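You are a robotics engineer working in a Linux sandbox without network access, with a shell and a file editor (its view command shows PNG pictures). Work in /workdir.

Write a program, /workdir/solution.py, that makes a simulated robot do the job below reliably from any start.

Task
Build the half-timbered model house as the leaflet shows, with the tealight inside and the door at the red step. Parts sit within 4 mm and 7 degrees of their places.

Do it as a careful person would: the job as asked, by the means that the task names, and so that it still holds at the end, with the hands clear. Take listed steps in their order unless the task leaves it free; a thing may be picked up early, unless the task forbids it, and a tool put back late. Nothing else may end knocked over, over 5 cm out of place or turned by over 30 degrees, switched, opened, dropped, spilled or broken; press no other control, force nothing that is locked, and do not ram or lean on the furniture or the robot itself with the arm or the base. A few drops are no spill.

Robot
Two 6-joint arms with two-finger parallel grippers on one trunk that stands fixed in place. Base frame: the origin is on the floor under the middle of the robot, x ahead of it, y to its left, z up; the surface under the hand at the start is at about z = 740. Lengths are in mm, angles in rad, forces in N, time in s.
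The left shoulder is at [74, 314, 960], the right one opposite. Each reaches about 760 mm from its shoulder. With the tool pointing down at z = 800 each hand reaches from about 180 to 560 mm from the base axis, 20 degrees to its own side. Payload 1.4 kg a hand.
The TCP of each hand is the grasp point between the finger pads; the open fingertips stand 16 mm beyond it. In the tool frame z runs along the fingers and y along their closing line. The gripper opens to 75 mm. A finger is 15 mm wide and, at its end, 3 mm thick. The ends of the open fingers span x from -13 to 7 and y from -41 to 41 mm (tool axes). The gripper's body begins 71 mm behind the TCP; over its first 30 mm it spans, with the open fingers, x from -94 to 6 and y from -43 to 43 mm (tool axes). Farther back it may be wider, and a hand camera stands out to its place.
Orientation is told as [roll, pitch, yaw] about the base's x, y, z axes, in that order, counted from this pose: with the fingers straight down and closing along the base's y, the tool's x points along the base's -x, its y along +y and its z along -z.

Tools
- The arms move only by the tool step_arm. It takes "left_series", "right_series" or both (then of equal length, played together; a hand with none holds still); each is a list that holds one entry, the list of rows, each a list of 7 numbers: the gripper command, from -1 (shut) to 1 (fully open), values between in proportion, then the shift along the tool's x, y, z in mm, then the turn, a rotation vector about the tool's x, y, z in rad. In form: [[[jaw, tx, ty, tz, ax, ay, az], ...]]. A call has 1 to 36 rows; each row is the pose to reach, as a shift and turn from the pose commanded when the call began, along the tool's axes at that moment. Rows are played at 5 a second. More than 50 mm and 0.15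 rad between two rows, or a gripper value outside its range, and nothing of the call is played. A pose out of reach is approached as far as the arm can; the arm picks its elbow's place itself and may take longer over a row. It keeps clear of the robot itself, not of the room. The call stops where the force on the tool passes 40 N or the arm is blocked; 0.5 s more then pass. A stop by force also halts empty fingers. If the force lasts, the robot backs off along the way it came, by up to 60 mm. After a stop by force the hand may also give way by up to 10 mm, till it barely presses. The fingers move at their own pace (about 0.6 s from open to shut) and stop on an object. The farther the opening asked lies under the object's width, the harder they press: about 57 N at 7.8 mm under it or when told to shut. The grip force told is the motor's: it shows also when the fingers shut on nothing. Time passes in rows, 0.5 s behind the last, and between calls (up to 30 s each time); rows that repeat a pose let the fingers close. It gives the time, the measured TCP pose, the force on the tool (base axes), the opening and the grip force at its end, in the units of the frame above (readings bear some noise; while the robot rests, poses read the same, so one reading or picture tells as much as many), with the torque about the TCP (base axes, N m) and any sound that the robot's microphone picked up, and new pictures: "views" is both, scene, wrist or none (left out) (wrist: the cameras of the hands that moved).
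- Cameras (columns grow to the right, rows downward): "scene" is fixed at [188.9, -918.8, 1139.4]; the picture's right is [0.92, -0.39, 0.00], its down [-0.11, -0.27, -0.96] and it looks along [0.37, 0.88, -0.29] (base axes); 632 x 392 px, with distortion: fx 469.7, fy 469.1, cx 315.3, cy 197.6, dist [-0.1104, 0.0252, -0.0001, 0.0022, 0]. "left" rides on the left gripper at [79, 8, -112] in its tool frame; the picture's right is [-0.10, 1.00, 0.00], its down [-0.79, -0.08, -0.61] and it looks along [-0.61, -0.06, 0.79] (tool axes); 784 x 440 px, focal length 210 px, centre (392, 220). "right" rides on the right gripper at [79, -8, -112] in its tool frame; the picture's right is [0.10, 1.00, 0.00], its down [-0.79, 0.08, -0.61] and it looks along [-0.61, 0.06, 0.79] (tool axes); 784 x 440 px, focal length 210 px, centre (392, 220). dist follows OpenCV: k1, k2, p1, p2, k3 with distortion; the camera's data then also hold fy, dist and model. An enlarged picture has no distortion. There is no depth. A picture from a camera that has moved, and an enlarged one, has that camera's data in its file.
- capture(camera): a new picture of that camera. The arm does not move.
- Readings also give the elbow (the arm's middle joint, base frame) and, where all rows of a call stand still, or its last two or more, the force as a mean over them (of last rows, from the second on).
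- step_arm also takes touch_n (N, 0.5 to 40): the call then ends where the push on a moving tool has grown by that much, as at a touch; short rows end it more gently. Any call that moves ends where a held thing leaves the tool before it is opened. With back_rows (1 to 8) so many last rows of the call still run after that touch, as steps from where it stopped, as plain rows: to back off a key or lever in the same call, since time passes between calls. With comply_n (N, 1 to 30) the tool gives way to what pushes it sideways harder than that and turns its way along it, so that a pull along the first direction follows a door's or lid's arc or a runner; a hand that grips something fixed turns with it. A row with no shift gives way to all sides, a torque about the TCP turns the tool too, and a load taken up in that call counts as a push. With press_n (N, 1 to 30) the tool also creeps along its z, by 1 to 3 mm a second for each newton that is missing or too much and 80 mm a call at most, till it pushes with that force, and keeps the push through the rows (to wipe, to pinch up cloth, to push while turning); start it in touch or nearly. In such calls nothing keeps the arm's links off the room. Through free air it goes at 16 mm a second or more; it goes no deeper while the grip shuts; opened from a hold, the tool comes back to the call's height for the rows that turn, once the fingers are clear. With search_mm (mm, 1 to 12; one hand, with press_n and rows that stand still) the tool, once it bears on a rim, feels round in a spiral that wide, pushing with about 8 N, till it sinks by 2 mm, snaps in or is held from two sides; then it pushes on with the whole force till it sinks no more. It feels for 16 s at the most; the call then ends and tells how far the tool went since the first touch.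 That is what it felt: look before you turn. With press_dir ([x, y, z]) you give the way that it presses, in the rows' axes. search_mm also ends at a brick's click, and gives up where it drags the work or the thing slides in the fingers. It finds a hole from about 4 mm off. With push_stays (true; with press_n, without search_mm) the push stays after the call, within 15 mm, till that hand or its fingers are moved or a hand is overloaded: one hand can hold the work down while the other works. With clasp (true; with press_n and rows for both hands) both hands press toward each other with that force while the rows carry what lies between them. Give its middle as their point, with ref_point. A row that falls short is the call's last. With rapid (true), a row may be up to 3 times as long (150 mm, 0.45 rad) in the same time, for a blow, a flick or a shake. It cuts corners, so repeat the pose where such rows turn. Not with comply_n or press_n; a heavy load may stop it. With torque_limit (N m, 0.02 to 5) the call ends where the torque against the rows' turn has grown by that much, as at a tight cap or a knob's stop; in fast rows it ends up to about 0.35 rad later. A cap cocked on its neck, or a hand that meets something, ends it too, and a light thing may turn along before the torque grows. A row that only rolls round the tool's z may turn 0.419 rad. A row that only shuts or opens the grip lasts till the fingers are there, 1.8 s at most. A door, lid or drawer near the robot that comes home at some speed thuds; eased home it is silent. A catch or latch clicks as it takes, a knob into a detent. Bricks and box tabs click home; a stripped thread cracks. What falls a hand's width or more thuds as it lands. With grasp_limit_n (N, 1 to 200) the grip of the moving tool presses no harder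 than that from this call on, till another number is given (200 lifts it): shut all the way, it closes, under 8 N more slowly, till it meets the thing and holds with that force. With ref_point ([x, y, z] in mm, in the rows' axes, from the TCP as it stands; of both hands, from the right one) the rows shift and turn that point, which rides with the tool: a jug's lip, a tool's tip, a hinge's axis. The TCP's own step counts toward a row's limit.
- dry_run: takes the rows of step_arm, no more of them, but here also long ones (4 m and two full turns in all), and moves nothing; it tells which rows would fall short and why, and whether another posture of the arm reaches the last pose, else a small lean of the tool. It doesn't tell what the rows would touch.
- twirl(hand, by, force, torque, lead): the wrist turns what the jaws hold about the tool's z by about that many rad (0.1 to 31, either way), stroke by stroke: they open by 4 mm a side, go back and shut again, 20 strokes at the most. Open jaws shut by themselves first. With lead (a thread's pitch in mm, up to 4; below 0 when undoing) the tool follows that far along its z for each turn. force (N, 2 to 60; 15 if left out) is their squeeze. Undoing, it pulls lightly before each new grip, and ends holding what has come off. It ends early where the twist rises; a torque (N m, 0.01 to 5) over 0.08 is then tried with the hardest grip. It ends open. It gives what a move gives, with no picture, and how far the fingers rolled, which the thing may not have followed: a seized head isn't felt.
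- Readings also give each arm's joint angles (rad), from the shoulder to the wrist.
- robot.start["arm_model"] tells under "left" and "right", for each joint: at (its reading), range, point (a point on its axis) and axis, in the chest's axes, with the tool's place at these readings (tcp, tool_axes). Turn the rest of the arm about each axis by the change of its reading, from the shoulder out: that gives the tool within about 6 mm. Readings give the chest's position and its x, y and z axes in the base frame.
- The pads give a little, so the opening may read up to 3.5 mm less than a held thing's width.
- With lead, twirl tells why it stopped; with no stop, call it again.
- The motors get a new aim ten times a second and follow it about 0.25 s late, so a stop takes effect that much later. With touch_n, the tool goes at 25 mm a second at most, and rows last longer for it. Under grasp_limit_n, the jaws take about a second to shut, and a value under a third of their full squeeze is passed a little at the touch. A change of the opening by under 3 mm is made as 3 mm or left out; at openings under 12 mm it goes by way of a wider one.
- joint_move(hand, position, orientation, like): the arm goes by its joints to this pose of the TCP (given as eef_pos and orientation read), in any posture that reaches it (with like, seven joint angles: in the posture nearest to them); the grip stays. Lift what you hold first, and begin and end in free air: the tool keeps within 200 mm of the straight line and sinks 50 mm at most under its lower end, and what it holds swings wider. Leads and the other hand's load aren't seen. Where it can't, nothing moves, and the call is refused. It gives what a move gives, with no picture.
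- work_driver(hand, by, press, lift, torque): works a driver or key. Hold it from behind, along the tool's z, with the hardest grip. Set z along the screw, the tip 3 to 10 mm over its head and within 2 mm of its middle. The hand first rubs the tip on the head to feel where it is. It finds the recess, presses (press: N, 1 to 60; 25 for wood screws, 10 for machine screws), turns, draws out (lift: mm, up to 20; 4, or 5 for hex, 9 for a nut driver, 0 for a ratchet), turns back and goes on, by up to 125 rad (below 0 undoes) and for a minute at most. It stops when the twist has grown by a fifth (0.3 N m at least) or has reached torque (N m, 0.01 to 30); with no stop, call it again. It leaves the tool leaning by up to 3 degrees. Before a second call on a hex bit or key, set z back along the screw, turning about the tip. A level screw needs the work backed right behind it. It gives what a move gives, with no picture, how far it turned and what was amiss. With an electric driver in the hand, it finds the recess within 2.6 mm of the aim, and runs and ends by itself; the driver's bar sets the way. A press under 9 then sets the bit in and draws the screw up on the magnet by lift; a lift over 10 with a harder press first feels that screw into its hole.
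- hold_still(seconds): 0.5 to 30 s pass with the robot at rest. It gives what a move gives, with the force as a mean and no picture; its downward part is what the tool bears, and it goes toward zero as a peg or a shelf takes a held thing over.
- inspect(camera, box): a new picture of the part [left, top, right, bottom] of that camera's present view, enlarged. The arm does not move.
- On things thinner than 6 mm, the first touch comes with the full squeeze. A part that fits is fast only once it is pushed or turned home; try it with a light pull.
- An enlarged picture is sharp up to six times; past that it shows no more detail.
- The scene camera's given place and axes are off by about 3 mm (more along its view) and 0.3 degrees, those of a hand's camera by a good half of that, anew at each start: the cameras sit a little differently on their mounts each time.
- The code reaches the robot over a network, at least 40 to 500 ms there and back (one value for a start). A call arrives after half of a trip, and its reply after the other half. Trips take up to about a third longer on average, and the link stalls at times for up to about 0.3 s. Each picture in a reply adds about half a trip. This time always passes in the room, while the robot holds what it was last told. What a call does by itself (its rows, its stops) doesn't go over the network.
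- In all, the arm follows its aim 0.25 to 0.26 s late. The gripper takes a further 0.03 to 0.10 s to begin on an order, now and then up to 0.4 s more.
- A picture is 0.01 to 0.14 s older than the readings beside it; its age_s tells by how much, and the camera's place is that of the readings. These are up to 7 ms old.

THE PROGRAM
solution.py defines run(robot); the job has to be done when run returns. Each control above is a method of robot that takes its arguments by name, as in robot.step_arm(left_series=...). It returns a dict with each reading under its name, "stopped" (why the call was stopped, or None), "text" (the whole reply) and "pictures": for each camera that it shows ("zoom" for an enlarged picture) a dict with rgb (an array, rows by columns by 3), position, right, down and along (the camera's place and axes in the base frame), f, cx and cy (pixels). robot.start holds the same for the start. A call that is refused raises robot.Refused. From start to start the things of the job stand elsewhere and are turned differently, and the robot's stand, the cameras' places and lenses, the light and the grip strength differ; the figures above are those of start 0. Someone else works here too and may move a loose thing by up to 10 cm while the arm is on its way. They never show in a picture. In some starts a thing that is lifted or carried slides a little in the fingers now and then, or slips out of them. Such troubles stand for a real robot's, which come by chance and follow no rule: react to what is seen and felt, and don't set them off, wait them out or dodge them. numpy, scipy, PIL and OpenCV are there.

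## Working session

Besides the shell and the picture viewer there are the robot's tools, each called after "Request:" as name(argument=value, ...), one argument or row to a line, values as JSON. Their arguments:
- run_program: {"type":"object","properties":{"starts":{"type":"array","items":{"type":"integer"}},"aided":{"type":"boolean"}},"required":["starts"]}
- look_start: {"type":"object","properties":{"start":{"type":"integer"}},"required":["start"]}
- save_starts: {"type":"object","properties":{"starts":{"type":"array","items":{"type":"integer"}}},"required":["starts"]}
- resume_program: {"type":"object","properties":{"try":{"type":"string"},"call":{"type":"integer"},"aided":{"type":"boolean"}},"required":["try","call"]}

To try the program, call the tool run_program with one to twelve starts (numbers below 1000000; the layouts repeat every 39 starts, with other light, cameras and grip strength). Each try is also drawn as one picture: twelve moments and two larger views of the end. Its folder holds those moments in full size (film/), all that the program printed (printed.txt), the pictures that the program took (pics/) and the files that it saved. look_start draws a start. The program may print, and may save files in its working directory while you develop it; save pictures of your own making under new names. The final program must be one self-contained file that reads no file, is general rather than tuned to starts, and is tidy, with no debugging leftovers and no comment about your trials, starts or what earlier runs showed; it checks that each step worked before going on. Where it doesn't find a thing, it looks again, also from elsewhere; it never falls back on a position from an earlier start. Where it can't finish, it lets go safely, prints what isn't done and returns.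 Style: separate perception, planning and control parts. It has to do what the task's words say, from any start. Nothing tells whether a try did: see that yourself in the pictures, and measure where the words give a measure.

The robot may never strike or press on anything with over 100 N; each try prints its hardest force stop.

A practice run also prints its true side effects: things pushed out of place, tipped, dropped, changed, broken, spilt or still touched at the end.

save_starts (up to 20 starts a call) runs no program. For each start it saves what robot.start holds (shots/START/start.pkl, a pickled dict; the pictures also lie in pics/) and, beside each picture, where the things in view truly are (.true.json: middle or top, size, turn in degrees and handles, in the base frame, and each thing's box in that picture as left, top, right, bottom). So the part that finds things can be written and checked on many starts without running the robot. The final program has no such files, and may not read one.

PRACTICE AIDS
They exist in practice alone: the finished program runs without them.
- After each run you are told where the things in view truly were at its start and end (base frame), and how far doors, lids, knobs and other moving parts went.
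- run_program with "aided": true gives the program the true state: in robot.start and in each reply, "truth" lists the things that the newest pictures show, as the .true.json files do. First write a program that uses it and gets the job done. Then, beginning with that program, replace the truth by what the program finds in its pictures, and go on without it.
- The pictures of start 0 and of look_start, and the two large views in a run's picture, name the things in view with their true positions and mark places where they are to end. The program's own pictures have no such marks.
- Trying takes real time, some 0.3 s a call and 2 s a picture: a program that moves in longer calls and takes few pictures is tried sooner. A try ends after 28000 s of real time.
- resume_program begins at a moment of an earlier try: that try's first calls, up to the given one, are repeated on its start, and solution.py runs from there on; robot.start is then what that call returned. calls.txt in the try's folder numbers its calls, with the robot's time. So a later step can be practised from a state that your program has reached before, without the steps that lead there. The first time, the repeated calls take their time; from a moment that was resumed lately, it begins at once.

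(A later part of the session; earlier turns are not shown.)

```bash
cd /workdir && cat src/68_lookout.py src/80_job.py src/20_parts.py
```

```text
# ======================================================================
# Perception at work: finding the kit, and checking each step
# ======================================================================

SURVEY_POSES = [(-3 * DEG, 270, 1015), (25 * DEG, 370, 1105)]  # lean, reach and height of the tools
LOOK_SPOTS = [(x, y, TABLE_Z) for x in (620, 350) for y in (-400, -50, 100, 450)]
LOOSE_KINDS = (PLINTH, PANEL_RACK, POST_RACK, FRAME, ROOF, ROOF, GABLE, GABLE, RIDGE, CHIMNEY, TEALIGHT)
UNSEEN = pose((0, 0, -5000))
IN_RACK = spread(0.4, 0.4, 0.2, 1 * DEG, 1 * DEG, 2 * DEG)
SEATED = spread(0.6, 0.6, 0.2, 0.5 * DEG, 0.5 * DEG, 1.5 * DEG)
FLAT = spread(0, 0, 0.3, 0.1 * DEG, 0.1 * DEG, 0)
SEARCH_RADIUS = 160.0


def sliding(thing, shift, turn):
    """The doubt that comes of sliding over the table, in the thing's axes."""
    axes = adjoint(pose(rotation=thing.pose[:3, :3].T))
    return axes @ spread(shift, shift, 0, 0, 0, turn) @ axes.T


def between_pads(thing, shift, turn, across=0.0, tilt=0.0):
    """The doubt that comes of sliding between the fingers, in the thing's axes."""
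    axes = adjoint(inverse(thing.place) @ pose((0, 0, PAD)))
    return axes @ spread(shift, across, shift, tilt, turn, tilt) @ axes.T


def corners_of(thing):
    return apply(thing.pose, thing.kind.hull.corners)


def base_of(thing):
    """The thing that stands on the table, with this one on it."""
    return thing if thing.support is None else base_of(thing.support)


def offset_between(kind, place, other):
    """How far the middle of a thing lies from where it would at another pose, and how far it is turned."""
    middle = pose(kind.shape.middle)
    distance, angle = min((gap(place @ middle, other @ turn @ middle) for turn in kind.turns), key=lambda each: each[1])
    if kind.shape.round_about_z:
        angle = np.arccos(min(1.0, place[:3, 2] @ other[:3, 2]))
    return distance, angle


class Lookout:
    def __init__(self, crew):
        self.crew, self.world, self.cameras, self.sight = crew, crew.world, crew.cameras, Sight(crew.world)
        for kind in LOOSE_KINDS:
            thing = self.world.add_thing(kind, None, UNSEEN, ON_TABLE)
            for racked, place in RACKED.get(kind, ()):
                self.world.add_thing(racked, thing, place, IN_RACK)

    def survey(self):
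        """Finds the kit on the table; looks from more places for what doesn't show at first."""
        planner, views = self.crew.planner, []
        for lean, reach, height in SURVEY_POSES:
            for hand, arm in self.crew.arms.items():
                tool = pose(arm_base(hand.side) * [1, 1, 0] + (reach, 0, height), rot_y(-lean) @ FINGERS_DOWN)
                arm.travel([hand.joints, joints_for(tool, hand.side)])
                views.append(self.cameras[hand].wide_view())
                planner.waiting[hand] = hand.joints
        missing = [thing for thing in self.world.things if thing.support is None and not self.sight.find(views, thing)]
        planner.ground = Ground(self.sight, views)
        for spot in LOOK_SPOTS:
            if missing and (view := self.view_from_afar(np.array(spot))):
                views.append(view)
                missing = [thing for thing in missing if not self.sight.find([view], thing)]
                planner.ground = Ground(self.sight, views)

    def view_from_afar(self, spot, turn=0):
        """A view of the table round a spot, from a new place for each turn; None if no hand gets there."""
        hands = sorted(self.world.hands, key=lambda hand: hand.side * spot[1])
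        for hand in hands[::-1] if turn % 2 else hands:
            room = self.crew.planner.room(hand)
            joints = viewpoint(room, self.crew.cover(hand), spot, 380, 50 * DEG, seed=turn)
            if joints is not None:
                self.crew.step_aside(self.crew.other(hand))
                self.crew.go_to(hand, joints)
                return self.view_round(hand, spot)
        return None

    def view_round(self, hand, spot):
        return self.cameras[hand].view_of(np.c_[circle(SEARCH_RADIUS, *spot[:2], 8), np.full(8, TABLE_Z + 20)], 0)

    def search(self, thing, rests=None):
        """Looks for a thing near where it was, and then all over the table."""
        was = thing.pose[:3, 3]

        def near(spots):
            return np.linalg.norm(spots - was[:2], axis=1) < SEARCH_RADIUS

        looks = [(np.array(spot), 0, in_work_area) for spot in LOOK_SPOTS]
        if thing.known:
            if self.sight.find([self.view_round(hand, was) for hand in self.world.hands], thing, near, rests):
                return
            looks = [(np.r_[was[:2], TABLE_Z], turn, near) for turn in range(3)] + looks
        for spot, turn, allowed in looks:
            view = self.view_from_afar(spot, turn)
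            if view and self.sight.find([view], thing, allowed, rests):
                return
        self.world.reset(thing, None, UNSEEN, ON_TABLE)

    def locate(self, hand, thing, leeway=(10, 7 * DEG)):
        """Measures a thing that a hand works on; tells whether it is there, or None if it is hidden."""
        base = base_of(thing)
        view = self.cameras[hand].view_of(np.vstack([corners_of(thing), corners_of(base)]), 10 + leeway[0])
        there = self.sight.follow(view, base, sliding(base, *leeway))
        if there and base is not thing:
            self.sight.follow(view, thing, least=0.3)
        return there

    def sight_work(self, hand, thing, goal, close):
        """Measures a held part against the place where it goes, with both cameras."""
        support, corners = goal.support, thing.kind.hull.corners
        foot = corners[corners[:, 2] < 20]
        points = np.vstack([apply(thing.pose, foot if close else corners), apply(goal.pose @ pose((0, 0, goal.depth)), foot)])
        view = self.cameras[hand].view_of(points if close or support is None else np.vstack([points, corners_of(support)]),
                                          35 if close else 10)
        if support is not None and self.sight.follow(view, support, sliding(support, 8, 5 * DEG)) is False and not close:
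            raise Missing(support)
        found = self.sight_part(view, thing, goal, between_pads(thing, 4, 8 * DEG))
        if not found:
            found = self.sight.follow(view, thing, between_pads(thing, 9, 22 * DEG))
        if goal.final:
            view = self.cameras[self.crew.other(hand)].view_of(np.vstack([points, corners_of(support)]), 10)
            found = self.sight.follow(view, support) and self.sight_part(view, thing, goal) or found
        if found is False:
            raise Trouble(f"the {thing.kind.name} doesn't show in the hand")

    def sight_part(self, view, thing, goal, leeway=None):
        for carrier in self.world.carriers(thing.kind) if goal.final else ():
            self.sight.follow(view, carrier)
        return self.sight.follow(view, thing, leeway)

    def confirm(self, hand, thing, goal):
        """Looks whether a part that was let go stands at its goal."""
        support = goal.support
        self.world.loosen(thing, spread([1.0] * 3, [1.5 * DEG] * 3))
        points = np.vstack([corners_of(thing), corners_of(support)])
        view = self.cameras[hand].view_of(points)
        self.sight.follow(view, support, sliding(support, 8, 5 * DEG))
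        found = self.sight.follow(view, thing, spread([3] * 3, [5 * DEG] * 3))
        if goal.final:
            view = self.cameras[self.crew.other(hand)].view_of(points)
            found = self.sight.follow(view, support) and self.sight.follow(view, thing) or found
        if not found:
            raise Missing(thing)
        distance, angle = offset_between(thing.kind, thing.pose, goal.pose)
        if distance > 3.3 or angle > 6 * DEG:
            raise Trouble(f"the {thing.kind.name} stands {distance:.1f} mm and {angle / DEG:.0f} degrees off")
        self.world.absorb(thing, support, inverse(support.pose) @ self.world.seat_pose(thing.kind, goal), np.linalg.inv(SEATED))
# ======================================================================
# The job: the leaflet's steps in their order, and what to do when one goes wrong
# ======================================================================

MOST_SITE_STEPS = 16
PATIENCE = 10  # so many steps in a row may pass without a part being built in


class Job:
    def __init__(self, robot):
        self.crew = Crew(robot)
        self.world, self.planner = self.crew.world, self.crew.planner
        self.lookout = Lookout(self.crew)
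        self.builder = Builder(self.crew, self.lookout)
        self.plinth = self.world.things[0]
        self.goals = [(kind, Goal(self.plinth, place, kind.depth, True)) for step in LEAFLET for kind, place in step]

    def open_goals(self):
        filled = [(thing.kind, thing.seat.place) for thing in self.world.things if thing.built]
        return [(kind, goal) for kind, goal in self.goals
                if not any(other is kind and gap(place, goal.place)[0] < 1 for other, place in filled)]

    def attempt(self, step, *arguments):
        """Does a step; after trouble, finds out where things are."""
        try:
            try:
                return step(*arguments)
            except Dropped as trouble:
                print(f"Setback: {trouble}.")
                self.find_dropped()
            except Missing as trouble:
                print(f"Setback: {trouble}.")
                self.lookout.search(trouble.thing)
        except Trouble as trouble:
            print(f"Setback: {trouble}.")
        return None

    def find_dropped(self):
        for hand in self.world.hands:
            if thing := self.crew.held(hand):
                self.world.hand_over(thing, None)
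                self.lookout.search(thing)

    def carry_out(self, move):
        if isinstance(move, Shove):
            self.builder.shove(move)
        else:
            self.builder.take(move.thing, move.taking)
            self.builder.set_down(move.thing, move.setting)

    def bring_plinth_near(self):
        for _ in range(MOST_SITE_STEPS):
            if not self.plinth.known or any(map(self.crew.held, self.world.hands)):
                break
            move, site = plan_site(self.planner, self.plinth)
            self.crew.choose_waiting(site)
            if move is None:
                break
            self.attempt(self.carry_out, move)

    def put_away(self, hand, goals):
        """Sets down a part that is still in a hand: at one of the goals, or else on a rest."""
        thing = self.crew.held(hand)
        setting = self.planner.setting_for(hand, thing, [each for goal in goals for each in goal.variants(thing.kind)])
        setting = setting or self.planner.setting_for(hand, thing, self.planner.rests_for(thing, self.planner.standing()))
        if setting is None:
            raise Trouble(f"there is no way to set the {thing.kind.name} down")
        self.builder.set_down(thing, setting)

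    def advance(self, kind, goals, idle):
        """Does the next move toward having a part of this kind built in."""
        for hand in self.world.hands:
            if self.crew.held(hand):
                return self.put_away(hand, goals if self.crew.held(hand).kind is kind and idle % 3 != 2 else [])
        things = [thing for thing in self.world.things if thing.kind is kind and not thing.built]
        for thing in [self.plinth] + things:
            if not thing.known:
                raise Missing(base_of(thing))
        transfer = self.planner.next_transfer(things, goals)
        if transfer is None or transfer.taking.cost > 5:
            fetches = (plan_fetch(self.planner, thing) for thing in (things if transfer is None else [transfer.thing]))
            transfer = next(filter(None, fetches), transfer)
        if transfer is None:
            raise Trouble(f"there is no way to build the {kind.name} in")
        self.carry_out(transfer)

    def build(self):
        idle, least = 0, len(self.goals)
        while (left := self.open_goals()) and idle < PATIENCE:
            kind = left[0][0]
            self.attempt(self.advance, kind, [goal for each, goal in left if each is kind], idle)
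            idle, least = (0, len(self.open_goals())) if len(self.open_goals()) < least else (idle + 1, least)

    def finish(self):
        for hand in self.world.hands:
            if self.crew.held(hand):
                self.attempt(self.put_away, hand, [])
        for hand in self.world.hands:
            self.attempt(self.crew.step_aside, hand)
        left = self.open_goals()
        print("Not built in: " + ", ".join(kind.name for kind, _ in left) + "." if left else "The house is built.")


def run(robot):
    cv2.setNumThreads(1)
    job = Job(robot)
    job.lookout.survey()
    job.bring_plinth_near()
    job.build()
    job.finish()
# ======================================================================
# The kit: what each part looks like, where it can be held, where it goes
# ======================================================================

COLOURS = {
    "unknown": (0, 0, 0), "hand": (30, 30, 30), "table": (70, 86, 64), "wood": (150, 115, 76),
    "stone": (82, 77, 71), "red": (108, 40, 31), "brass": (110, 78, 20), "dark": (14, 11, 9),
    "timber": (52, 37, 29), "plaster": (135, 130, 118), "brick": (104, 62, 45),
    "green": (40, 80, 55), "blue": (38, 67, 117), "yellow": (157, 137, 71),
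}
(UNKNOWN, HAND, TABLE, WOOD, STONE, RED, BRASS, DARK, TIMBER, PLASTER, BRICK, GREEN, BLUE,
 YELLOW) = range(len(COLOURS))

TABLE_Z = 740.0
BOARD_Z = 24.0
FRAME_Z = BOARD_Z + 78.0
GABLE_Z = FRAME_Z + 15.0
RIDGE_Z = GABLE_Z + 66.0
CHIMNEY_Z = RIDGE_Z + 22.0
SOCKETS = [(x, y) for x in (-75, 0, 75) for y in (-45, 45)]
ROOT_HALF = np.sqrt(0.5)


class Kind:
    """A kind of thing.

    A hold is a pad point, the closing direction, the width and a cost. A shove is the point where
    a fingertip goes, the way that it pushes and the height of the wall that it meets (0: it lies on top).
    """

    def __init__(self, name, solids, hull=None, turns=1, holds=(), depth=0.0, stand=0.0, weight=0.2, shoves=()):
        self.name, self.weight, self.shoves = name, weight, shoves
        self.shape = Shape(solids, round_about_z=turns > 4)
        self.hull = self.shape if hull is None else Shape(hull)
        self.turns = [flat_pose(0, 0, 0, 2 * np.pi * k / turns) for k in range(turns)]
        self.holds = holds
        self.depth = depth  # how far it is guided, along its own z, on the way into its place
        self.stand = stand  # height of its origin over the table when it stands upright


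def bar(a, b, width):
    """The outline of a strip between two points."""
    a, b = np.array(a, float), np.array(b, float)
    side = unit(np.array([a[1] - b[1], b[0] - a[0]])) * width / 2
    return [a - side, b - side, b + side, a + side]


def shoves_around(half_x, half_y, along_x, along_y, floor, wall):
    """Shoves against the four walls of a rectangle."""
    return [each for s in (-1, 1) for each in
            [((x, s * half_y, floor), -s * np.pi / 2, wall) for x in along_x]
            + [((s * half_x, y, floor), (s + 1) * np.pi / 2, wall) for y in along_y]]


def shoves_on_top(points):
    return [(point, heading, 0) for point in points for heading in np.arange(12) * np.pi / 6]


def plinth_kind():
    hull = [block(-104.5, 104.5, -74.6, 74.6, 0, 12, STONE), block(-88, 88, -58, 58, 12, BOARD_Z, WOOD),
            block(-59.8, -15.2, -72.8, -58, 12, 20.5, RED)]
    outer, inner = circle(22.8, sides=14), circle(20, sides=14)
    ring = [prism([outer[k - 1], outer[k], inner[k], inner[k - 1]], BOARD_Z, 27.3, BRASS) for k in range(14)]
    holes = [block(x - 6.45, x + 6.45, y - 6.45, y + 6.45, BOARD_Z - 0.3, BOARD_Z + 0.02, DARK)
             for x, y in SOCKETS]
    shoves = [(point, heading + askew, wall) for askew in (-0.2, 0.2)
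              for point, heading, wall in shoves_around(88, 58, (-73, -40, 0, 40, 73), (-43, 0, 43), 12, 12)
              if not (point[1] == -58 and -70 < point[0] < -5)]
    return Kind("plinth", hull + ring + holes, hull + [prism(circle(23.1, sides=8), BOARD_Z, 28, BRASS)],
                weight=12.0, shoves=shoves)


def tealight_kind():
    body = prism(circle(19, sides=32), 0, 18.2, PLASTER)
    flame = [taper(circle(2.9, sides=10), circle(3.9, sides=10), 18.2, 22.5, BRASS),
             taper(circle(3.9, sides=10), circle(1.1, sides=10), 22.5, 32.5, BRASS)]
    hull = [prism(circle(18.8, sides=12), 0, 18.2, PLASTER), block(-3.5, 3.5, -3.5, 3.5, 18.2, 33, BRASS)]
    holds = [((0, 0, z), angle, 38, cost) for angle in np.arange(12) * np.pi / 12
             for z, cost in ((16.0, 0.0), (19.0, 0.6))]
    shoves = [((-19 * np.cos(angle), -19 * np.sin(angle), 2), angle, 16) for angle in np.arange(12) * np.pi / 6]
    return Kind("tealight", [body] + flame, hull, 12, holds, 3.0, shoves=shoves)


def post_kind(name, peg, corner):
    if corner:
        body = [(-10, 6, -10, 6), (6, 10, -10, -3.6), (-10, -3.6, 6, 10), (3.6, 10, 3.6, 10)]
    else:
        body = [(-6, 6, -3.6, 3.6), (-10, 10, 3.6, 10), (-10, 10, -10, -3.6)]
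    tenon = block(-5.8, 5.8, -5.8, 5.8, -11, 0, TIMBER)
    top = 78 + peg
    solids = [block(*sides, 0, 78, TIMBER) for sides in body] + [
        tenon, prism(circle(3.9, sides=12), 78, top - 2, WOOD),
        taper(circle(3.9, sides=12), circle(2.7, sides=12), top - 2, top, WOOD)]
    hull = [block(-10, 10, -10, 10, 0, 78, TIMBER), tenon, prism(circle(4, sides=6), 78, top, WOOD)]
    holds = [((0, 0, z), angle, 20, cost) for angle in (0, np.pi / 2) for z, cost in ((60, 0.0), (68, 0.2))]
    return Kind(name, solids, hull, 1 if corner else 2, holds, 11.0, 11.0)


def panel_kind(name, half, ground, prints):
    solids = [block(-half, half, -2.98, 2.98, 0, 77, WOOD), block(0.02 - half, half - 0.02, -3, 3, 0.02, 76.98, ground)]
    solids += [prism(outline, -3.01 - 0.01 * k, 3.01 + 0.01 * k, colour, 1)
               for k, (outline, colour) in enumerate(prints)]
    holds = [((x, 0, z), np.pi / 2, 6, abs(x) / 40 + cost) for x in (0, -8, 8, -15, 15)
             for z, cost in ((62, 0.0), (69, 0.4))]
    return Kind(name, solids, [block(-half, half, -3, 3, 0, 77, ground)], 2, holds, 78.0)


def braces(half):
    return [(bar((-half * side, 2.5), (half * side, 74.5), 6.8), TIMBER) for side in (-1, 1)]


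def frame_kind():
    beams = [block(-85, 85, 35, 55, 0, 14.8, TIMBER), block(-85, 85, -55, -35, 0, 14.8, TIMBER)]
    beams += [block(x - 10, x + 10, -35, 35, 0, 14.8, TIMBER) for x in (-75, 0, 75)]
    holes = [prism(circle(4.75, x, y, 12), 14.5, 14.82, DARK) for x, y in SOCKETS]
    holds = [((0, y, z), 0, 20, abs(y) / 20 + cost) for y in (0, -12, 12) for z, cost in ((11.5, 0.0), (14.5, 0.6))]
    shoves = shoves_around(85, 55, (-65, 0, 65), (-35, 35), 2, 13) + shoves_around(-65, -35, (-37, 37), (0,), 2, 13)
    return Kind("timber frame", beams + holes, beams, 2, holds, 25.0, weight=0.7, shoves=shoves)


def gable_kind():
    beam = block(-10, 10, -80, 80, 0, 12, TIMBER)
    wall = prism([(-70, 12), (70, 12), (16, 66), (-16, 66)], -4, 4, PLASTER, 0)
    extras, prints = [], [rectangle(-3.6, 3.6, 12, 65.98), rectangle(-40, 40, 34, 39.8)]
    for s in (-1, 1):
        extras.append(prism([(7.7 * s, 66), (16 * s, 66), (7.7 * s, 74.1)], -4, 4, TIMBER, 0))
        extras.append(prism([(70.7 * s, 12), (80 * s, 12), (76.3 * s, 17.6)], -6, 6, TIMBER, 0))
        prints.append([(60.3 * s, 12), (69.9 * s, 12), (15.9 * s, 65.98), (6.3 * s, 65.98)])
    prints = [prism(outline, -4.02, 4.02, TIMBER, 0) for outline in prints]
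    holds = [((0, y, z), 0, 8, cost) for y, z, cost in ((0, 50, 0.0), (0, 58, 0.3), (-20, 48, 0.9), (20, 48, 0.9))]
    shoves = shoves_around(10, 0, (), (-74, 74), 2, 16)
    return Kind("gable", [beam, wall] + extras + prints, [beam, wall] + extras, 2, holds, 10.0, weight=0.45, shoves=shoves)


def ridge_kind():
    hull = [block(-100, 100, -6.9, 6.9, 0, 22, TIMBER),
            taper(rectangle(-69, 69, -6.8, 6.8), rectangle(-70.4, 70.4, -6.8, 6.8), -6, 0, TIMBER),
            block(-3.8, 3.8, -3.8, 3.8, 22, 31.7, WOOD)]
    holds = [((0, 0, z), np.pi / 2, 13.8, cost) for z, cost in ((12, 0.0), (17, 0.3))]
    holds += [((x, 0, 15), np.pi / 2, 13.8, 1.6) for x in (-30, 30)]
    holds += [((0, 0, z), 0, 7.6, cost) for z, cost in ((32.5, 1.2), (34.5, 1.6))]
    return Kind("ridge beam", hull, hull, 2, holds, 8.1, 6.0, 0.45, shoves_around(0, 6.9, (-85, -50, 50, 85), (), -4, 26))


def roof_kind():
    def at(x, up, back=0.0):
        """A point of the dormer, up its front and back from it."""
        return x, -25.6 + ROOT_HALF * (up + back), 6 + ROOT_HALF * (up - back)

    def pane(half, low, high, proud, colour):
        outline = rectangle(-half, half, low, high)
        return Solid([at(*p, -proud) for p in outline], [at(*p, 0.2) for p in outline], colour)

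    front = [(-13.1, 29.5), (13.1, 29.5), (0, 41.6)]
    hull = [block(-100, 100, -42.95, 42.95, 0, 6, RED),
            prism([at(0, 0)[1:], at(0, 29.5)[1:], at(0, 29.5, 29.5)[1:]], -13.1, 13.1, PLASTER, 0),
            Solid([at(*p, 0.05) for p in front], [at(*p, p[1]) for p in front], RED)]
    hull += [block(x - 4, x + 4, -26, 26, -5, 0, WOOD) for x in (-65.5, 65.5)]
    prints = [Solid([at(*p) for p in front], [at(*p, 0.05) for p in front], PLASTER),
              pane(7.8, 7.7, 27.4, 0.02, TIMBER), pane(6.0, 9.5, 25.6, 0.04, YELLOW)]
    holds = [((0, -4.7, z), 0, 26.2, cost) for z, cost in ((16.5, 0.0), (19, 0.4), (21, 1.0))]
    shoves = shoves_around(100, 43, (-85, -50, 50, 85), (0,), -3, 9)
    shoves += shoves_on_top([(x, y, 6) for x in (-60, 60) for y in (-18, 18)])
    return Kind("roof half", hull + prints, hull, 1, holds, 7.5, 5.0, 0.7, shoves)


def chimney_kind():
    solids = [block(-11.8, 11.8, -11.8, 11.8, 0, 34.5, BRICK), block(-13.7, 13.7, -13.7, 13.7, 34.5, 37.5, STONE)]
    holds = [((-aside * np.sin(angle), aside * np.cos(angle), z), angle, 27.4, cost) for angle in (0, np.pi / 2)
             for aside, z, cost in ((0, 31, 0.0), (0, 36, 0.3), (-9, 37, 1.0), (9, 37, 1.0))]
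    return Kind("chimney", solids, solids, 4, holds, 9.7, shoves=shoves_around(12, 12, (-8, 8), (-8, 8), 2, 34))


PLINTH, TEALIGHT, FRAME = plinth_kind(), tealight_kind(), frame_kind()
GABLE, RIDGE, ROOF, CHIMNEY = gable_kind(), ridge_kind(), roof_kind(), chimney_kind()
CORNER_POST, WALL_POST = post_kind("corner post", 25, True), post_kind("wall post", 13, False)
PLASTER_PANEL = panel_kind("plaster panel", 30.9, PLASTER,
                           braces(28.5) + [(rectangle(-30.85, 30.85, 35.4, 41.6), TIMBER)])
BRICK_PANEL = panel_kind("brick panel", 38.45, BRICK, braces(36))
DOOR_PANEL = panel_kind("door panel", 30.9, PLASTER,
                        [(rectangle(-21, 21, 0.1, 66.7), TIMBER), (rectangle(-18, 18, 0.1, 63.4), GREEN)])
WINDOW_PANEL = panel_kind("window panel", 30.9, PLASTER,
                          [(rectangle(-24.7, 24.7, 25.5, 64), BLUE), (rectangle(-12.5, 12.5, 28.5, 61.5), YELLOW),
                           (rectangle(-30.85, 30.85, 20.5, 25.5), TIMBER)])
POST_RACK = Kind("post rack", [block(-75, 75, -48, 48, 0, 16.7, WOOD)])
PANEL_RACK = Kind("panel rack", [block(-100, 100, -61, 61, 0, 16.7, WOOD)])
RACK_DEPTH = 13.0
LOPSIDED = (PLINTH, ROOF, POST_RACK)  # these look nearly the same when turned half round
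TABLE_TOP = Shape([block(-3000, 3000, -3000, 3000, TABLE_Z - 30, TABLE_Z, TABLE)])

RACKED = {
    POST_RACK: [(kind, flat_pose(x, y, 17, yaw * DEG)) for kind, x, y, yaw in (
        (CORNER_POST, -52, 26, 0), (CORNER_POST, 0, 26, -90), (CORNER_POST, 52, 26, 0),
        (CORNER_POST, -52, -26, -90), (WALL_POST, 0, -26, 0), (WALL_POST, 52, -26, -90))],
    PANEL_RACK: [(kind, pose((x, y, 4))) for kind, x, y in (
        (DOOR_PANEL, -54, -46), (WINDOW_PANEL, 54, -46), (PLASTER_PANEL, -54, 0),
        (PLASTER_PANEL, 54, 0), (BRICK_PANEL, -54, 46), (BRICK_PANEL, 54, 46))],
}


def roof_seat(yaw):
    """A roof half lies on the gables' slopes with its eave against their stops."""
    eave = pose((0, -70.3, GABLE_Z + 11.7), rot_x(45 * DEG))
    return flat_pose(0, 0, 0, yaw) @ eave @ pose((0, 42.95, 0))


# The parts that a part rests on, and the points on them that decide where it goes.
CARRIERS = {
    GABLE: (FRAME, [(x, y, 15) for x, y in SOCKETS]),
    RIDGE: (GABLE, [(0, 0, 66)]),
    ROOF: (GABLE, [(0, 0, 45)]),
    CHIMNEY: (RIDGE, [(-4, 0, 28), (4, 0, 28)]),
}
ENTRY_SHIFTS = {ROOF: (0.0, 2.2)}  # where the way in lies beside the place itself

# The leaflet's steps: the parts of each, with their places on the plinth.
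LEAFLET = [
    [(TEALIGHT, pose((0, 0, BOARD_Z)))],
    [(CORNER_POST, flat_pose(x, y, BOARD_Z, yaw * DEG))
     for x, y, yaw in ((-75, -45, 0), (75, -45, 90), (75, 45, 180), (-75, 45, -90))],
    [(WALL_POST, pose((0, y, BOARD_Z))) for y in (-45, 45)],
    [(PLASTER_PANEL, pose((x, 45, BOARD_Z))) for x in (-37.5, 37.5)],
    [(BRICK_PANEL, flat_pose(x, 0, BOARD_Z, 90 * DEG)) for x in (-75, 75)],
    [(WINDOW_PANEL, pose((37.5, -45, BOARD_Z))), (DOOR_PANEL, pose((-37.5, -45, BOARD_Z)))],
    [(FRAME, pose((0, 0, FRAME_Z)))],
    [(GABLE, pose((x, 0, GABLE_Z))) for x in (-75, 75)],
    [(RIDGE, pose((0, 0, RIDGE_Z)))],
    [(ROOF, roof_seat(yaw)) for yaw in (0, np.pi)],
    [(CHIMNEY, pose((0, 0, CHIMNEY_Z)))],
]
```

```bash
cd /workdir && cat src/55_plan.py
```

```text
# ======================================================================
# Planning: which hand takes a part how, and the ways to and from it
# ======================================================================

LEANS = np.r_[-70:-40:5, -40:40:10, 40:71:5] * DEG
SLACK_TURNS = np.array([-45, -30, -15, 15, 30, 45]) * DEG  # the closing fingers turn a loose part
SLACK_TILTS = np.array([-9, -6, -3, 3, 6, 9]) * DEG  # a racked part gives way in its slot
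REGRASP_COST = 2.5
ENTRY_GAP = 3.0
HAND_CORNERS = np.vstack([PALM.corners, CAMERA_MOUNT.corners])


class Goal:
    """A pose for a part on a support (None: the table), which guides it over the given depth."""

    def __init__(self, support, place, depth, final=False):
        self.support, self.place, self.depth, self.final = support, place, depth, final

    @property
    def pose(self):
        return self.place if self.support is None else self.support.pose @ self.place

    def variants(self, kind):
        return [Goal(self.support, self.place @ turn, self.depth, self.final) for turn in kind.turns]


class Grips:
    """Ways to hold a kind of part: the tool's poses in the part's frame, with widths and costs."""

    def __init__(self, kind):
        rows = [(point, angle - np.pi / 2 + flip, lean, width, cost + 0.7 * (lean / (45 * DEG)) ** 2)
                for point, angle, width, cost in kind.holds for flip in (0, np.pi) for lean in LEANS]
        self.pads, rolls, leans, self.widths, self.costs = (np.array(column, float) for column in zip(*rows))
        turns = rot_z(rolls) @ rot_y(leans) @ FINGERS_DOWN
        self.tools = pose(self.pads - PAD * turns[:, :, 2], turns)
        self.usual = (np.round(leans / DEG) % 10 == 0) & (self.costs - 0.7 * (leans / (45 * DEG)) ** 2 < 0.39)


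grips_for = functools.cache(Grips)


def guided_depth(thing):
    """How far a thing has to be drawn out of where it is."""
    if thing.support is None:
        return 0.0
    return thing.kind.depth if thing.support.kind is PLINTH else RACK_DEPTH


def posture_costs(hand, tools, margin=0.0):
    """The cost of reaching each tool pose; infinite where the arm can't."""
    q = joints_for(tools, hand.side)
    costs = np.full(q.shape[:-1], np.inf)
    near = joint_room(q) > -0.12
    q = q[near]
    room = joint_room(q - hand.error_at(q)) - margin
    costs[near] = np.where(room > 0, 1.5 * np.maximum(1 - room / 0.4, 0) ** 2 + 0.4 * (q[:, 4] - np.pi / 2) ** 2, np.inf)
    return costs


def free_height(depth):
    """About how far a part that is guided over this depth has to rise to be carried off."""
    return depth + (45 if depth > 50 else 18)


def station_costs(room, tools, ways, depth):
    """Rough costs of working at these tool poses, with a part that is guided along the ways."""
    costs = posture_costs(room.hand, shifted(tools, ways * free_height(depth)))
    near = np.isfinite(costs)
    corners = apply(tools[near], HAND_CORNERS)
    clear = (corners[..., 2] - look_up(room.heights, corners)).min(-1) > 0
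    costs[near] = np.where(clear, (costs[near] + posture_costs(room.hand, tools[near])) / 2, np.inf)
    return costs


def tightness(distance, least):
    return np.inf if distance < least else 1.5 * max(0.0, 1 - distance / NEAR) ** 2


class Leg:
    """Corners of a way from a station into free air, as shifts of the tool, and the hand's opening on it."""

    def __init__(self, cost=np.inf, corners=(), opening=FULL_OPENING):
        self.cost, self.corners, self.opening = cost, corners, opening


def empty_leg(room, part, tool, openings):
    """The best way for the open hand to a part that stands in the room, or away from it."""
    across = tool[:3, 1]
    upward = unit(UP - across * across[2])
    directions = [-tool[:3, 2]] + ([upward] if upward @ tool[:3, 2] > -0.97 else [])
    best, crowded = Leg(), room.including(part)
    for (opening, cost), direction in itertools.product(openings, directions):
        movers = hand_bodies(opening)
        way = cost < best.cost and crowded.way_to_free_air(tool, np.zeros(3), direction, cover_of(movers), 30)
        if not way:
            continue
        tools = shifted(tool, way[0][1::2])
        cost += np.linalg.norm(way[0][-1]) / 400
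        cost += tightness(min(room.floor_clearance(movers[2:], tools), clearance(movers[2:], tools, crowded.bodies)), 3.5)
        if cost < best.cost and min(room.floor_clearance(movers[:2], tools), clearance(movers[:2], tools, [part])) > 0.4:
            cost += tightness(clearance(movers[:2], tools, room.bodies), 2.0)
            if cost < best.cost:
                best = Leg(cost, [way[0][-1]], opening)
    return best


def laden_leg(room, kind, grip, width, tool, depth):
    """The best way for a hand with a part in it between free air and the part's seat."""
    held = [(kind.hull, inverse(grip))]
    movers = hand_bodies(width)
    out = (tool @ inverse(grip))[:3, 2] if depth else UP
    home = unit((arm_base(room.hand.side) - tool[:3, 3]) * [1, 1, 0])
    guided = out * (depth + ENTRY_GAP)
    for cost, direction in ((0.0, out), (0.2, unit(UP + 0.5 * home)), (0.4, unit(UP + 1.5 * home))):
        way = room.way_to_free_air(tool, guided, direction, cover_of(movers + held), 10)
        if not way:
            continue
        offsets, entry = way
        tools = shifted(tool, offsets)
        if cost and clearance(held, tools[entry + 1::2], room.bodies) < 1.2:
            continue
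        cost += tightness(min(room.floor_clearance(movers[2:], tools[:1]), clearance(movers[2:], tools[::2], room.bodies)), 3.5)
        cost += tightness(clearance(movers[:2], tools[::2], room.bodies), 2.0)
        if np.isfinite(cost):
            return Leg(cost, [guided, offsets[-1]], width)
    return Leg()


class Taking:
    """A hand takes a part: the grip that it ends with, and the tool's pose on the part as it lies."""

    def __init__(self, room, kind, place, depth, grip, station, width, cost):
        self.hand, self.grip, self.station, self.width = room.hand, grip, station, width
        tool = place @ station
        slack = gap(grip, station)[1]
        gaps = (FULL_OPENING,) if slack > 12 * DEG else (24, 14)
        self.approach = empty_leg(room, Body(kind.hull, place), tool,
                                  [(min(width + extra, FULL_OPENING), 0.6 * k) for k, extra in enumerate(gaps)])
        self.lift = laden_leg(room, kind, grip, width, tool, depth) if np.isfinite(self.approach.cost) else Leg()
        self.cost = cost + self.approach.cost + self.lift.cost


class Setting:
    """A hand sets a part down at a goal."""

    def __init__(self, room, kind, goal, grip, width, cost=0.0):
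        self.hand, self.goal = room.hand, goal
        tool = goal.pose @ grip
        self.entry = laden_leg(room, kind, grip, width, tool, goal.depth)
        openings = [(min(width + extra, FULL_OPENING), 0.4 * k) for k, extra in enumerate((18, 11))]
        self.retreat = empty_leg(room, Body(kind.hull, goal.pose), tool, openings) if np.isfinite(self.entry.cost) else Leg()
        self.cost = cost + self.entry.cost + self.retreat.cost


class Takings:
    """All ways for one hand to take a part that lies at a given pose, checked only when asked for."""

    def __init__(self, room, kind, place, depth, slack=True):
        self.room, self.kind, self.place, self.depth = room, kind, place, depth
        self.grips = grips = grips_for(kind)
        tweaks = [(np.eye(3), 0.0)]
        if slack and depth == 0 and len(kind.turns) < 4:
            tweaks += [(rot_exp(place[2, :3] * angle), 1.5 + abs(angle) / (15 * DEG)) for angle in SLACK_TURNS]
        elif slack and depth == RACK_DEPTH:
            along = np.cross(grips.tools[:, :3, 1], UP)
            tweaks += [(Rotation.from_rotvec(along * angle).as_matrix(), 0.3 + (angle / (4.5 * DEG)) ** 2) for angle in SLACK_TILTS]
        self.stations = np.array([turned_about(grips.tools, grips.pads, turn) for turn, _ in tweaks])
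        self.rough = station_costs(room, place @ self.stations, place[:3, 2] if depth else UP, depth)
        self.rough += grips.costs + np.array([cost for _, cost in tweaks])[:, None]
        self.costs = self.rough.min(0)
        self.checked = {}

    def check(self, number):
        """The best real taking with this grip; its cost replaces the rough one."""
        if number not in self.checked:
            grips = self.grips
            tries = [Taking(self.room, self.kind, self.place, self.depth, grips.tools[number], self.stations[k, number],
                            grips.widths[number], self.rough[k, number])
                     for k in np.argsort(self.rough[:, number])[:2] if np.isfinite(self.rough[k, number])]
            self.checked[number] = min(tries, key=lambda each: each.cost)
            self.costs[number] = self.checked[number].cost
        return self.checked[number]

    def least_cost(self, most=6):
        for _ in range(most):
            if np.isinf(self.costs.min()) or self.costs.argmin() in self.checked:
                break
            self.check(self.costs.argmin())
        return min((each.cost for each in self.checked.values()), default=np.inf)


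class Settings:
    """All ways for one hand to set a part down at a goal, checked only when asked for."""

    def __init__(self, room, kind, goal, wanted=slice(None)):
        self.room, self.kind, self.goals, self.grips = room, kind, goal.variants(kind), grips_for(kind)
        tools = np.array([each.pose for each in self.goals])[:, None] @ self.grips.tools[wanted]
        self.costs = np.full((len(self.goals), len(self.grips.tools)), np.inf)
        self.costs[:, wanted] = station_costs(room, tools, goal.pose[:3, 2], goal.depth)
        self.checked = {}

    def check(self, turn, number):
        if (turn, number) not in self.checked:
            self.checked[turn, number] = Setting(self.room, self.kind, self.goals[turn], self.grips.tools[number],
                                                 self.grips.widths[number], self.costs[turn, number])
            self.costs[turn, number] = self.checked[turn, number].cost
        return self.checked[turn, number]


class Transfer:
    def __init__(self, taking=None, setting=None):
        self.taking, self.setting, self.thing = taking, setting, None
        self.cost = np.inf if taking is None else taking.cost + setting.cost


def rough_cost(pairs):
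    return min((takings.costs + settings.costs).min() for takings, settings in pairs)


def best_transfer(pairs, most=60, limit=np.inf):
    """The cheapest transfer among pairs of takings and settings of the same hand."""
    best = Transfer()
    for _ in range(most):
        totals = [takings.costs + settings.costs for takings, settings in pairs]
        pick = int(np.argmin([total.min() for total in totals]))
        if totals[pick].min() >= min(best.cost - 0.5, limit):
            break
        (takings, settings), (turn, number) = pairs[pick], np.unravel_index(totals[pick].argmin(), totals[pick].shape)
        if np.isfinite(takings.check(number).cost):
            best = min(best, Transfer(takings.check(number), settings.check(turn, number)), key=lambda each: each.cost)
    return best


class Planner:
    def __init__(self, world):
        self.world, self.ground = world, None
        self.waiting = {}  # for each hand, the joint angles at which it waits while the other works

    def standing(self, without=()):
        """The robot's stand and the things, but for some; those in a hand or lost don't count."""
        return [Body(STAND, np.eye(4))] + [Body(thing.kind.hull, thing.pose) for thing in self.world.things
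                                           if thing not in without and thing.support not in self.world.hands and thing.known]

    def free_table(self, bodies, overhang):
        """How far each cell of the map lies from these bodies, from foreign things and from the table's edge."""
        return np.minimum(distance_within(Room(None, self.ground.heights, bodies).heights <= TABLE_Z),
                          self.ground.inland + overhang)

    def room(self, hand, without=(), other_joints=None):
        """The room for one hand, without some things."""
        other, = (each for each in self.world.hands if each is not hand)
        points, _, tool = chain(self.waiting[other] if other_joints is None else other_joints, other.side)
        bodies = self.standing(without) + [Body(PILLAR, pose(arm_base(other.side)))]
        bodies += [Body(shape, tool @ inner) for shape, inner in hand_bodies(FULL_OPENING)]
        bodies += [Body(LINK_BALL, pose(centre)) for centre in link_balls(points)]
        return Room(hand, self.ground.heights, bodies)

    def takings(self, thing):
        return [Takings(self.room(hand, [thing]), thing.kind, thing.pose, guided_depth(thing)) for hand in self.world.hands]

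    @staticmethod
    def pairs(all_takings, goal):
        return [(takings, Settings(takings.room, takings.kind, goal, np.isfinite(takings.costs))) for takings in all_takings]

    def next_transfer(self, things, goals):
        """Which of the like things to move next, toward which of the goals, and how; None if there is no way."""
        takings = [self.takings(thing) for thing in things]
        pairs = [[self.pairs(each, goal) for goal in goals] for each in takings]
        rough = np.minimum([[rough_cost(each) for each in row] for row in pairs], 20)
        matched = sorted(zip(*linear_sum_assignment(rough ** 2)), key=lambda match: rough[match])
        best = Transfer()
        for i, j in matched:
            transfer = best_transfer(pairs[i][j], limit=best.cost)
            if transfer.cost < best.cost:
                best, transfer.thing = transfer, things[i]
            if best.cost < 2 * REGRASP_COST:
                return best
        for i, j in matched:
            cost, transfer = self.regrasp(things[i], takings[i], goals[j], best.cost)
            if cost < best.cost:
                transfer.thing = things[i]
                return transfer
        return best if best.thing else None

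    def rests_for(self, thing, bodies):
        """Goals at which a part can be left standing for a new grip."""
        kind = thing.kind
        racks = [(rack, place) for rack in self.world.things for racked, place in RACKED.get(rack.kind, ())
                 if np.allclose(racked.hull.high[:2], kind.hull.high[:2]) and kind.depth == racked.depth]
        if racks:
            turns = np.arange(2) * np.pi / 2 if kind.stand else [0]
            goals = [Goal(rack, place @ pose(rotation=rot_z(turn)), RACK_DEPTH) for rack, place in racks for turn in turns
                     if all(gap(rider.place, place)[0] > 15 for rider in self.world.riders(rack) if rider is not thing)]
            return goals + [Goal(each.support, each.place @ pose(rotation=rot_z(np.pi)), each.depth)
                            for each in goals if len(kind.turns) == 1]
        rng = np.random.default_rng(0)
        places = pose(np.c_[rng.uniform((200, -520), (560, 520), (1500, 2)), np.full(1500, TABLE_Z + kind.stand)],
                      rot_z(rng.uniform(-np.pi, np.pi, 1500)))
        points = apply(places, kind.hull.cover)
        free = self.free_table(bodies, 10)
        return [Goal(None, place, 0.0) for place in places[look_up(free, points).min(1) > 22][:120]]

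    def regrasp(self, thing, takings, goal, limit=np.inf):
        """The cost of reaching a goal by way of a rest, and the transfer to that rest."""
        kind = thing.kind
        for each in takings:
            for number in np.argsort(each.costs)[:25]:
                if np.isfinite(each.costs[number]) and sum(np.isfinite(t.cost) for t in each.checked.values()) < 8:
                    each.check(number)
            each.costs[[number not in each.checked for number in range(len(each.costs))]] = np.inf
        finals = [Settings(each.room, kind, goal) for each in takings]
        options = []
        for rest in self.rests_for(thing, self.standing([thing])):
            first = self.pairs(takings, rest)
            if rough_cost(first) < limit:
                second = [(Takings(each.room, kind, rest.pose, rest.depth, False), each) for each in finals]
                options.append((rough_cost(first) + rough_cost(second) + REGRASP_COST, first, second))
        best = limit, Transfer()
        for rough, first, second in sorted(options, key=lambda option: option[0])[:12]:
            if rough > best[0] - 1.5:
                break
            there = best_transfer(first, 12)
            cost = there.cost + REGRASP_COST + (best_transfer(second, 20).cost if there.cost < best[0] else 0)
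            if cost < best[0]:
                best = cost, there
        return best

    def clearing(self, thing, kept_free):
        """A transfer that takes a part off some room that is needed, to where it is easy to take again."""
        takings = self.takings(thing)
        later = [each.room.including(kept_free[-1]) for each in takings]
        options = [self.pairs(takings, rest) for rest in self.rests_for(thing, self.standing([thing]) + kept_free)]
        best = Transfer()
        for pairs in sorted(options, key=rough_cost)[:12]:
            transfer = best_transfer(pairs, 12)
            if transfer.cost < best.cost:
                transfer.cost += min(Takings(room, thing.kind, transfer.setting.goal.pose, 0.0, False).least_cost() for room in later)
                best = min(best, transfer, key=lambda each: each.cost)
        best.thing = thing
        return best if np.isfinite(best.cost) else None

    def setting_for(self, hand, thing, goals):
        """The best way to set down a held thing as it now sits in the fingers."""
        room, grip = self.room(hand), inverse(thing.place)
        costs = [station_costs(room, (goal.pose @ grip)[None], goal.pose[:3, 2], goal.depth)[0] for goal in goals]
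        tries = [Setting(room, thing.kind, goals[k], grip, hand.opening, costs[k])
                 for k in np.argsort(costs)[:8] if np.isfinite(costs[k])]
        return min((each for each in tries if np.isfinite(each.cost)), key=lambda each: each.cost, default=None)
```

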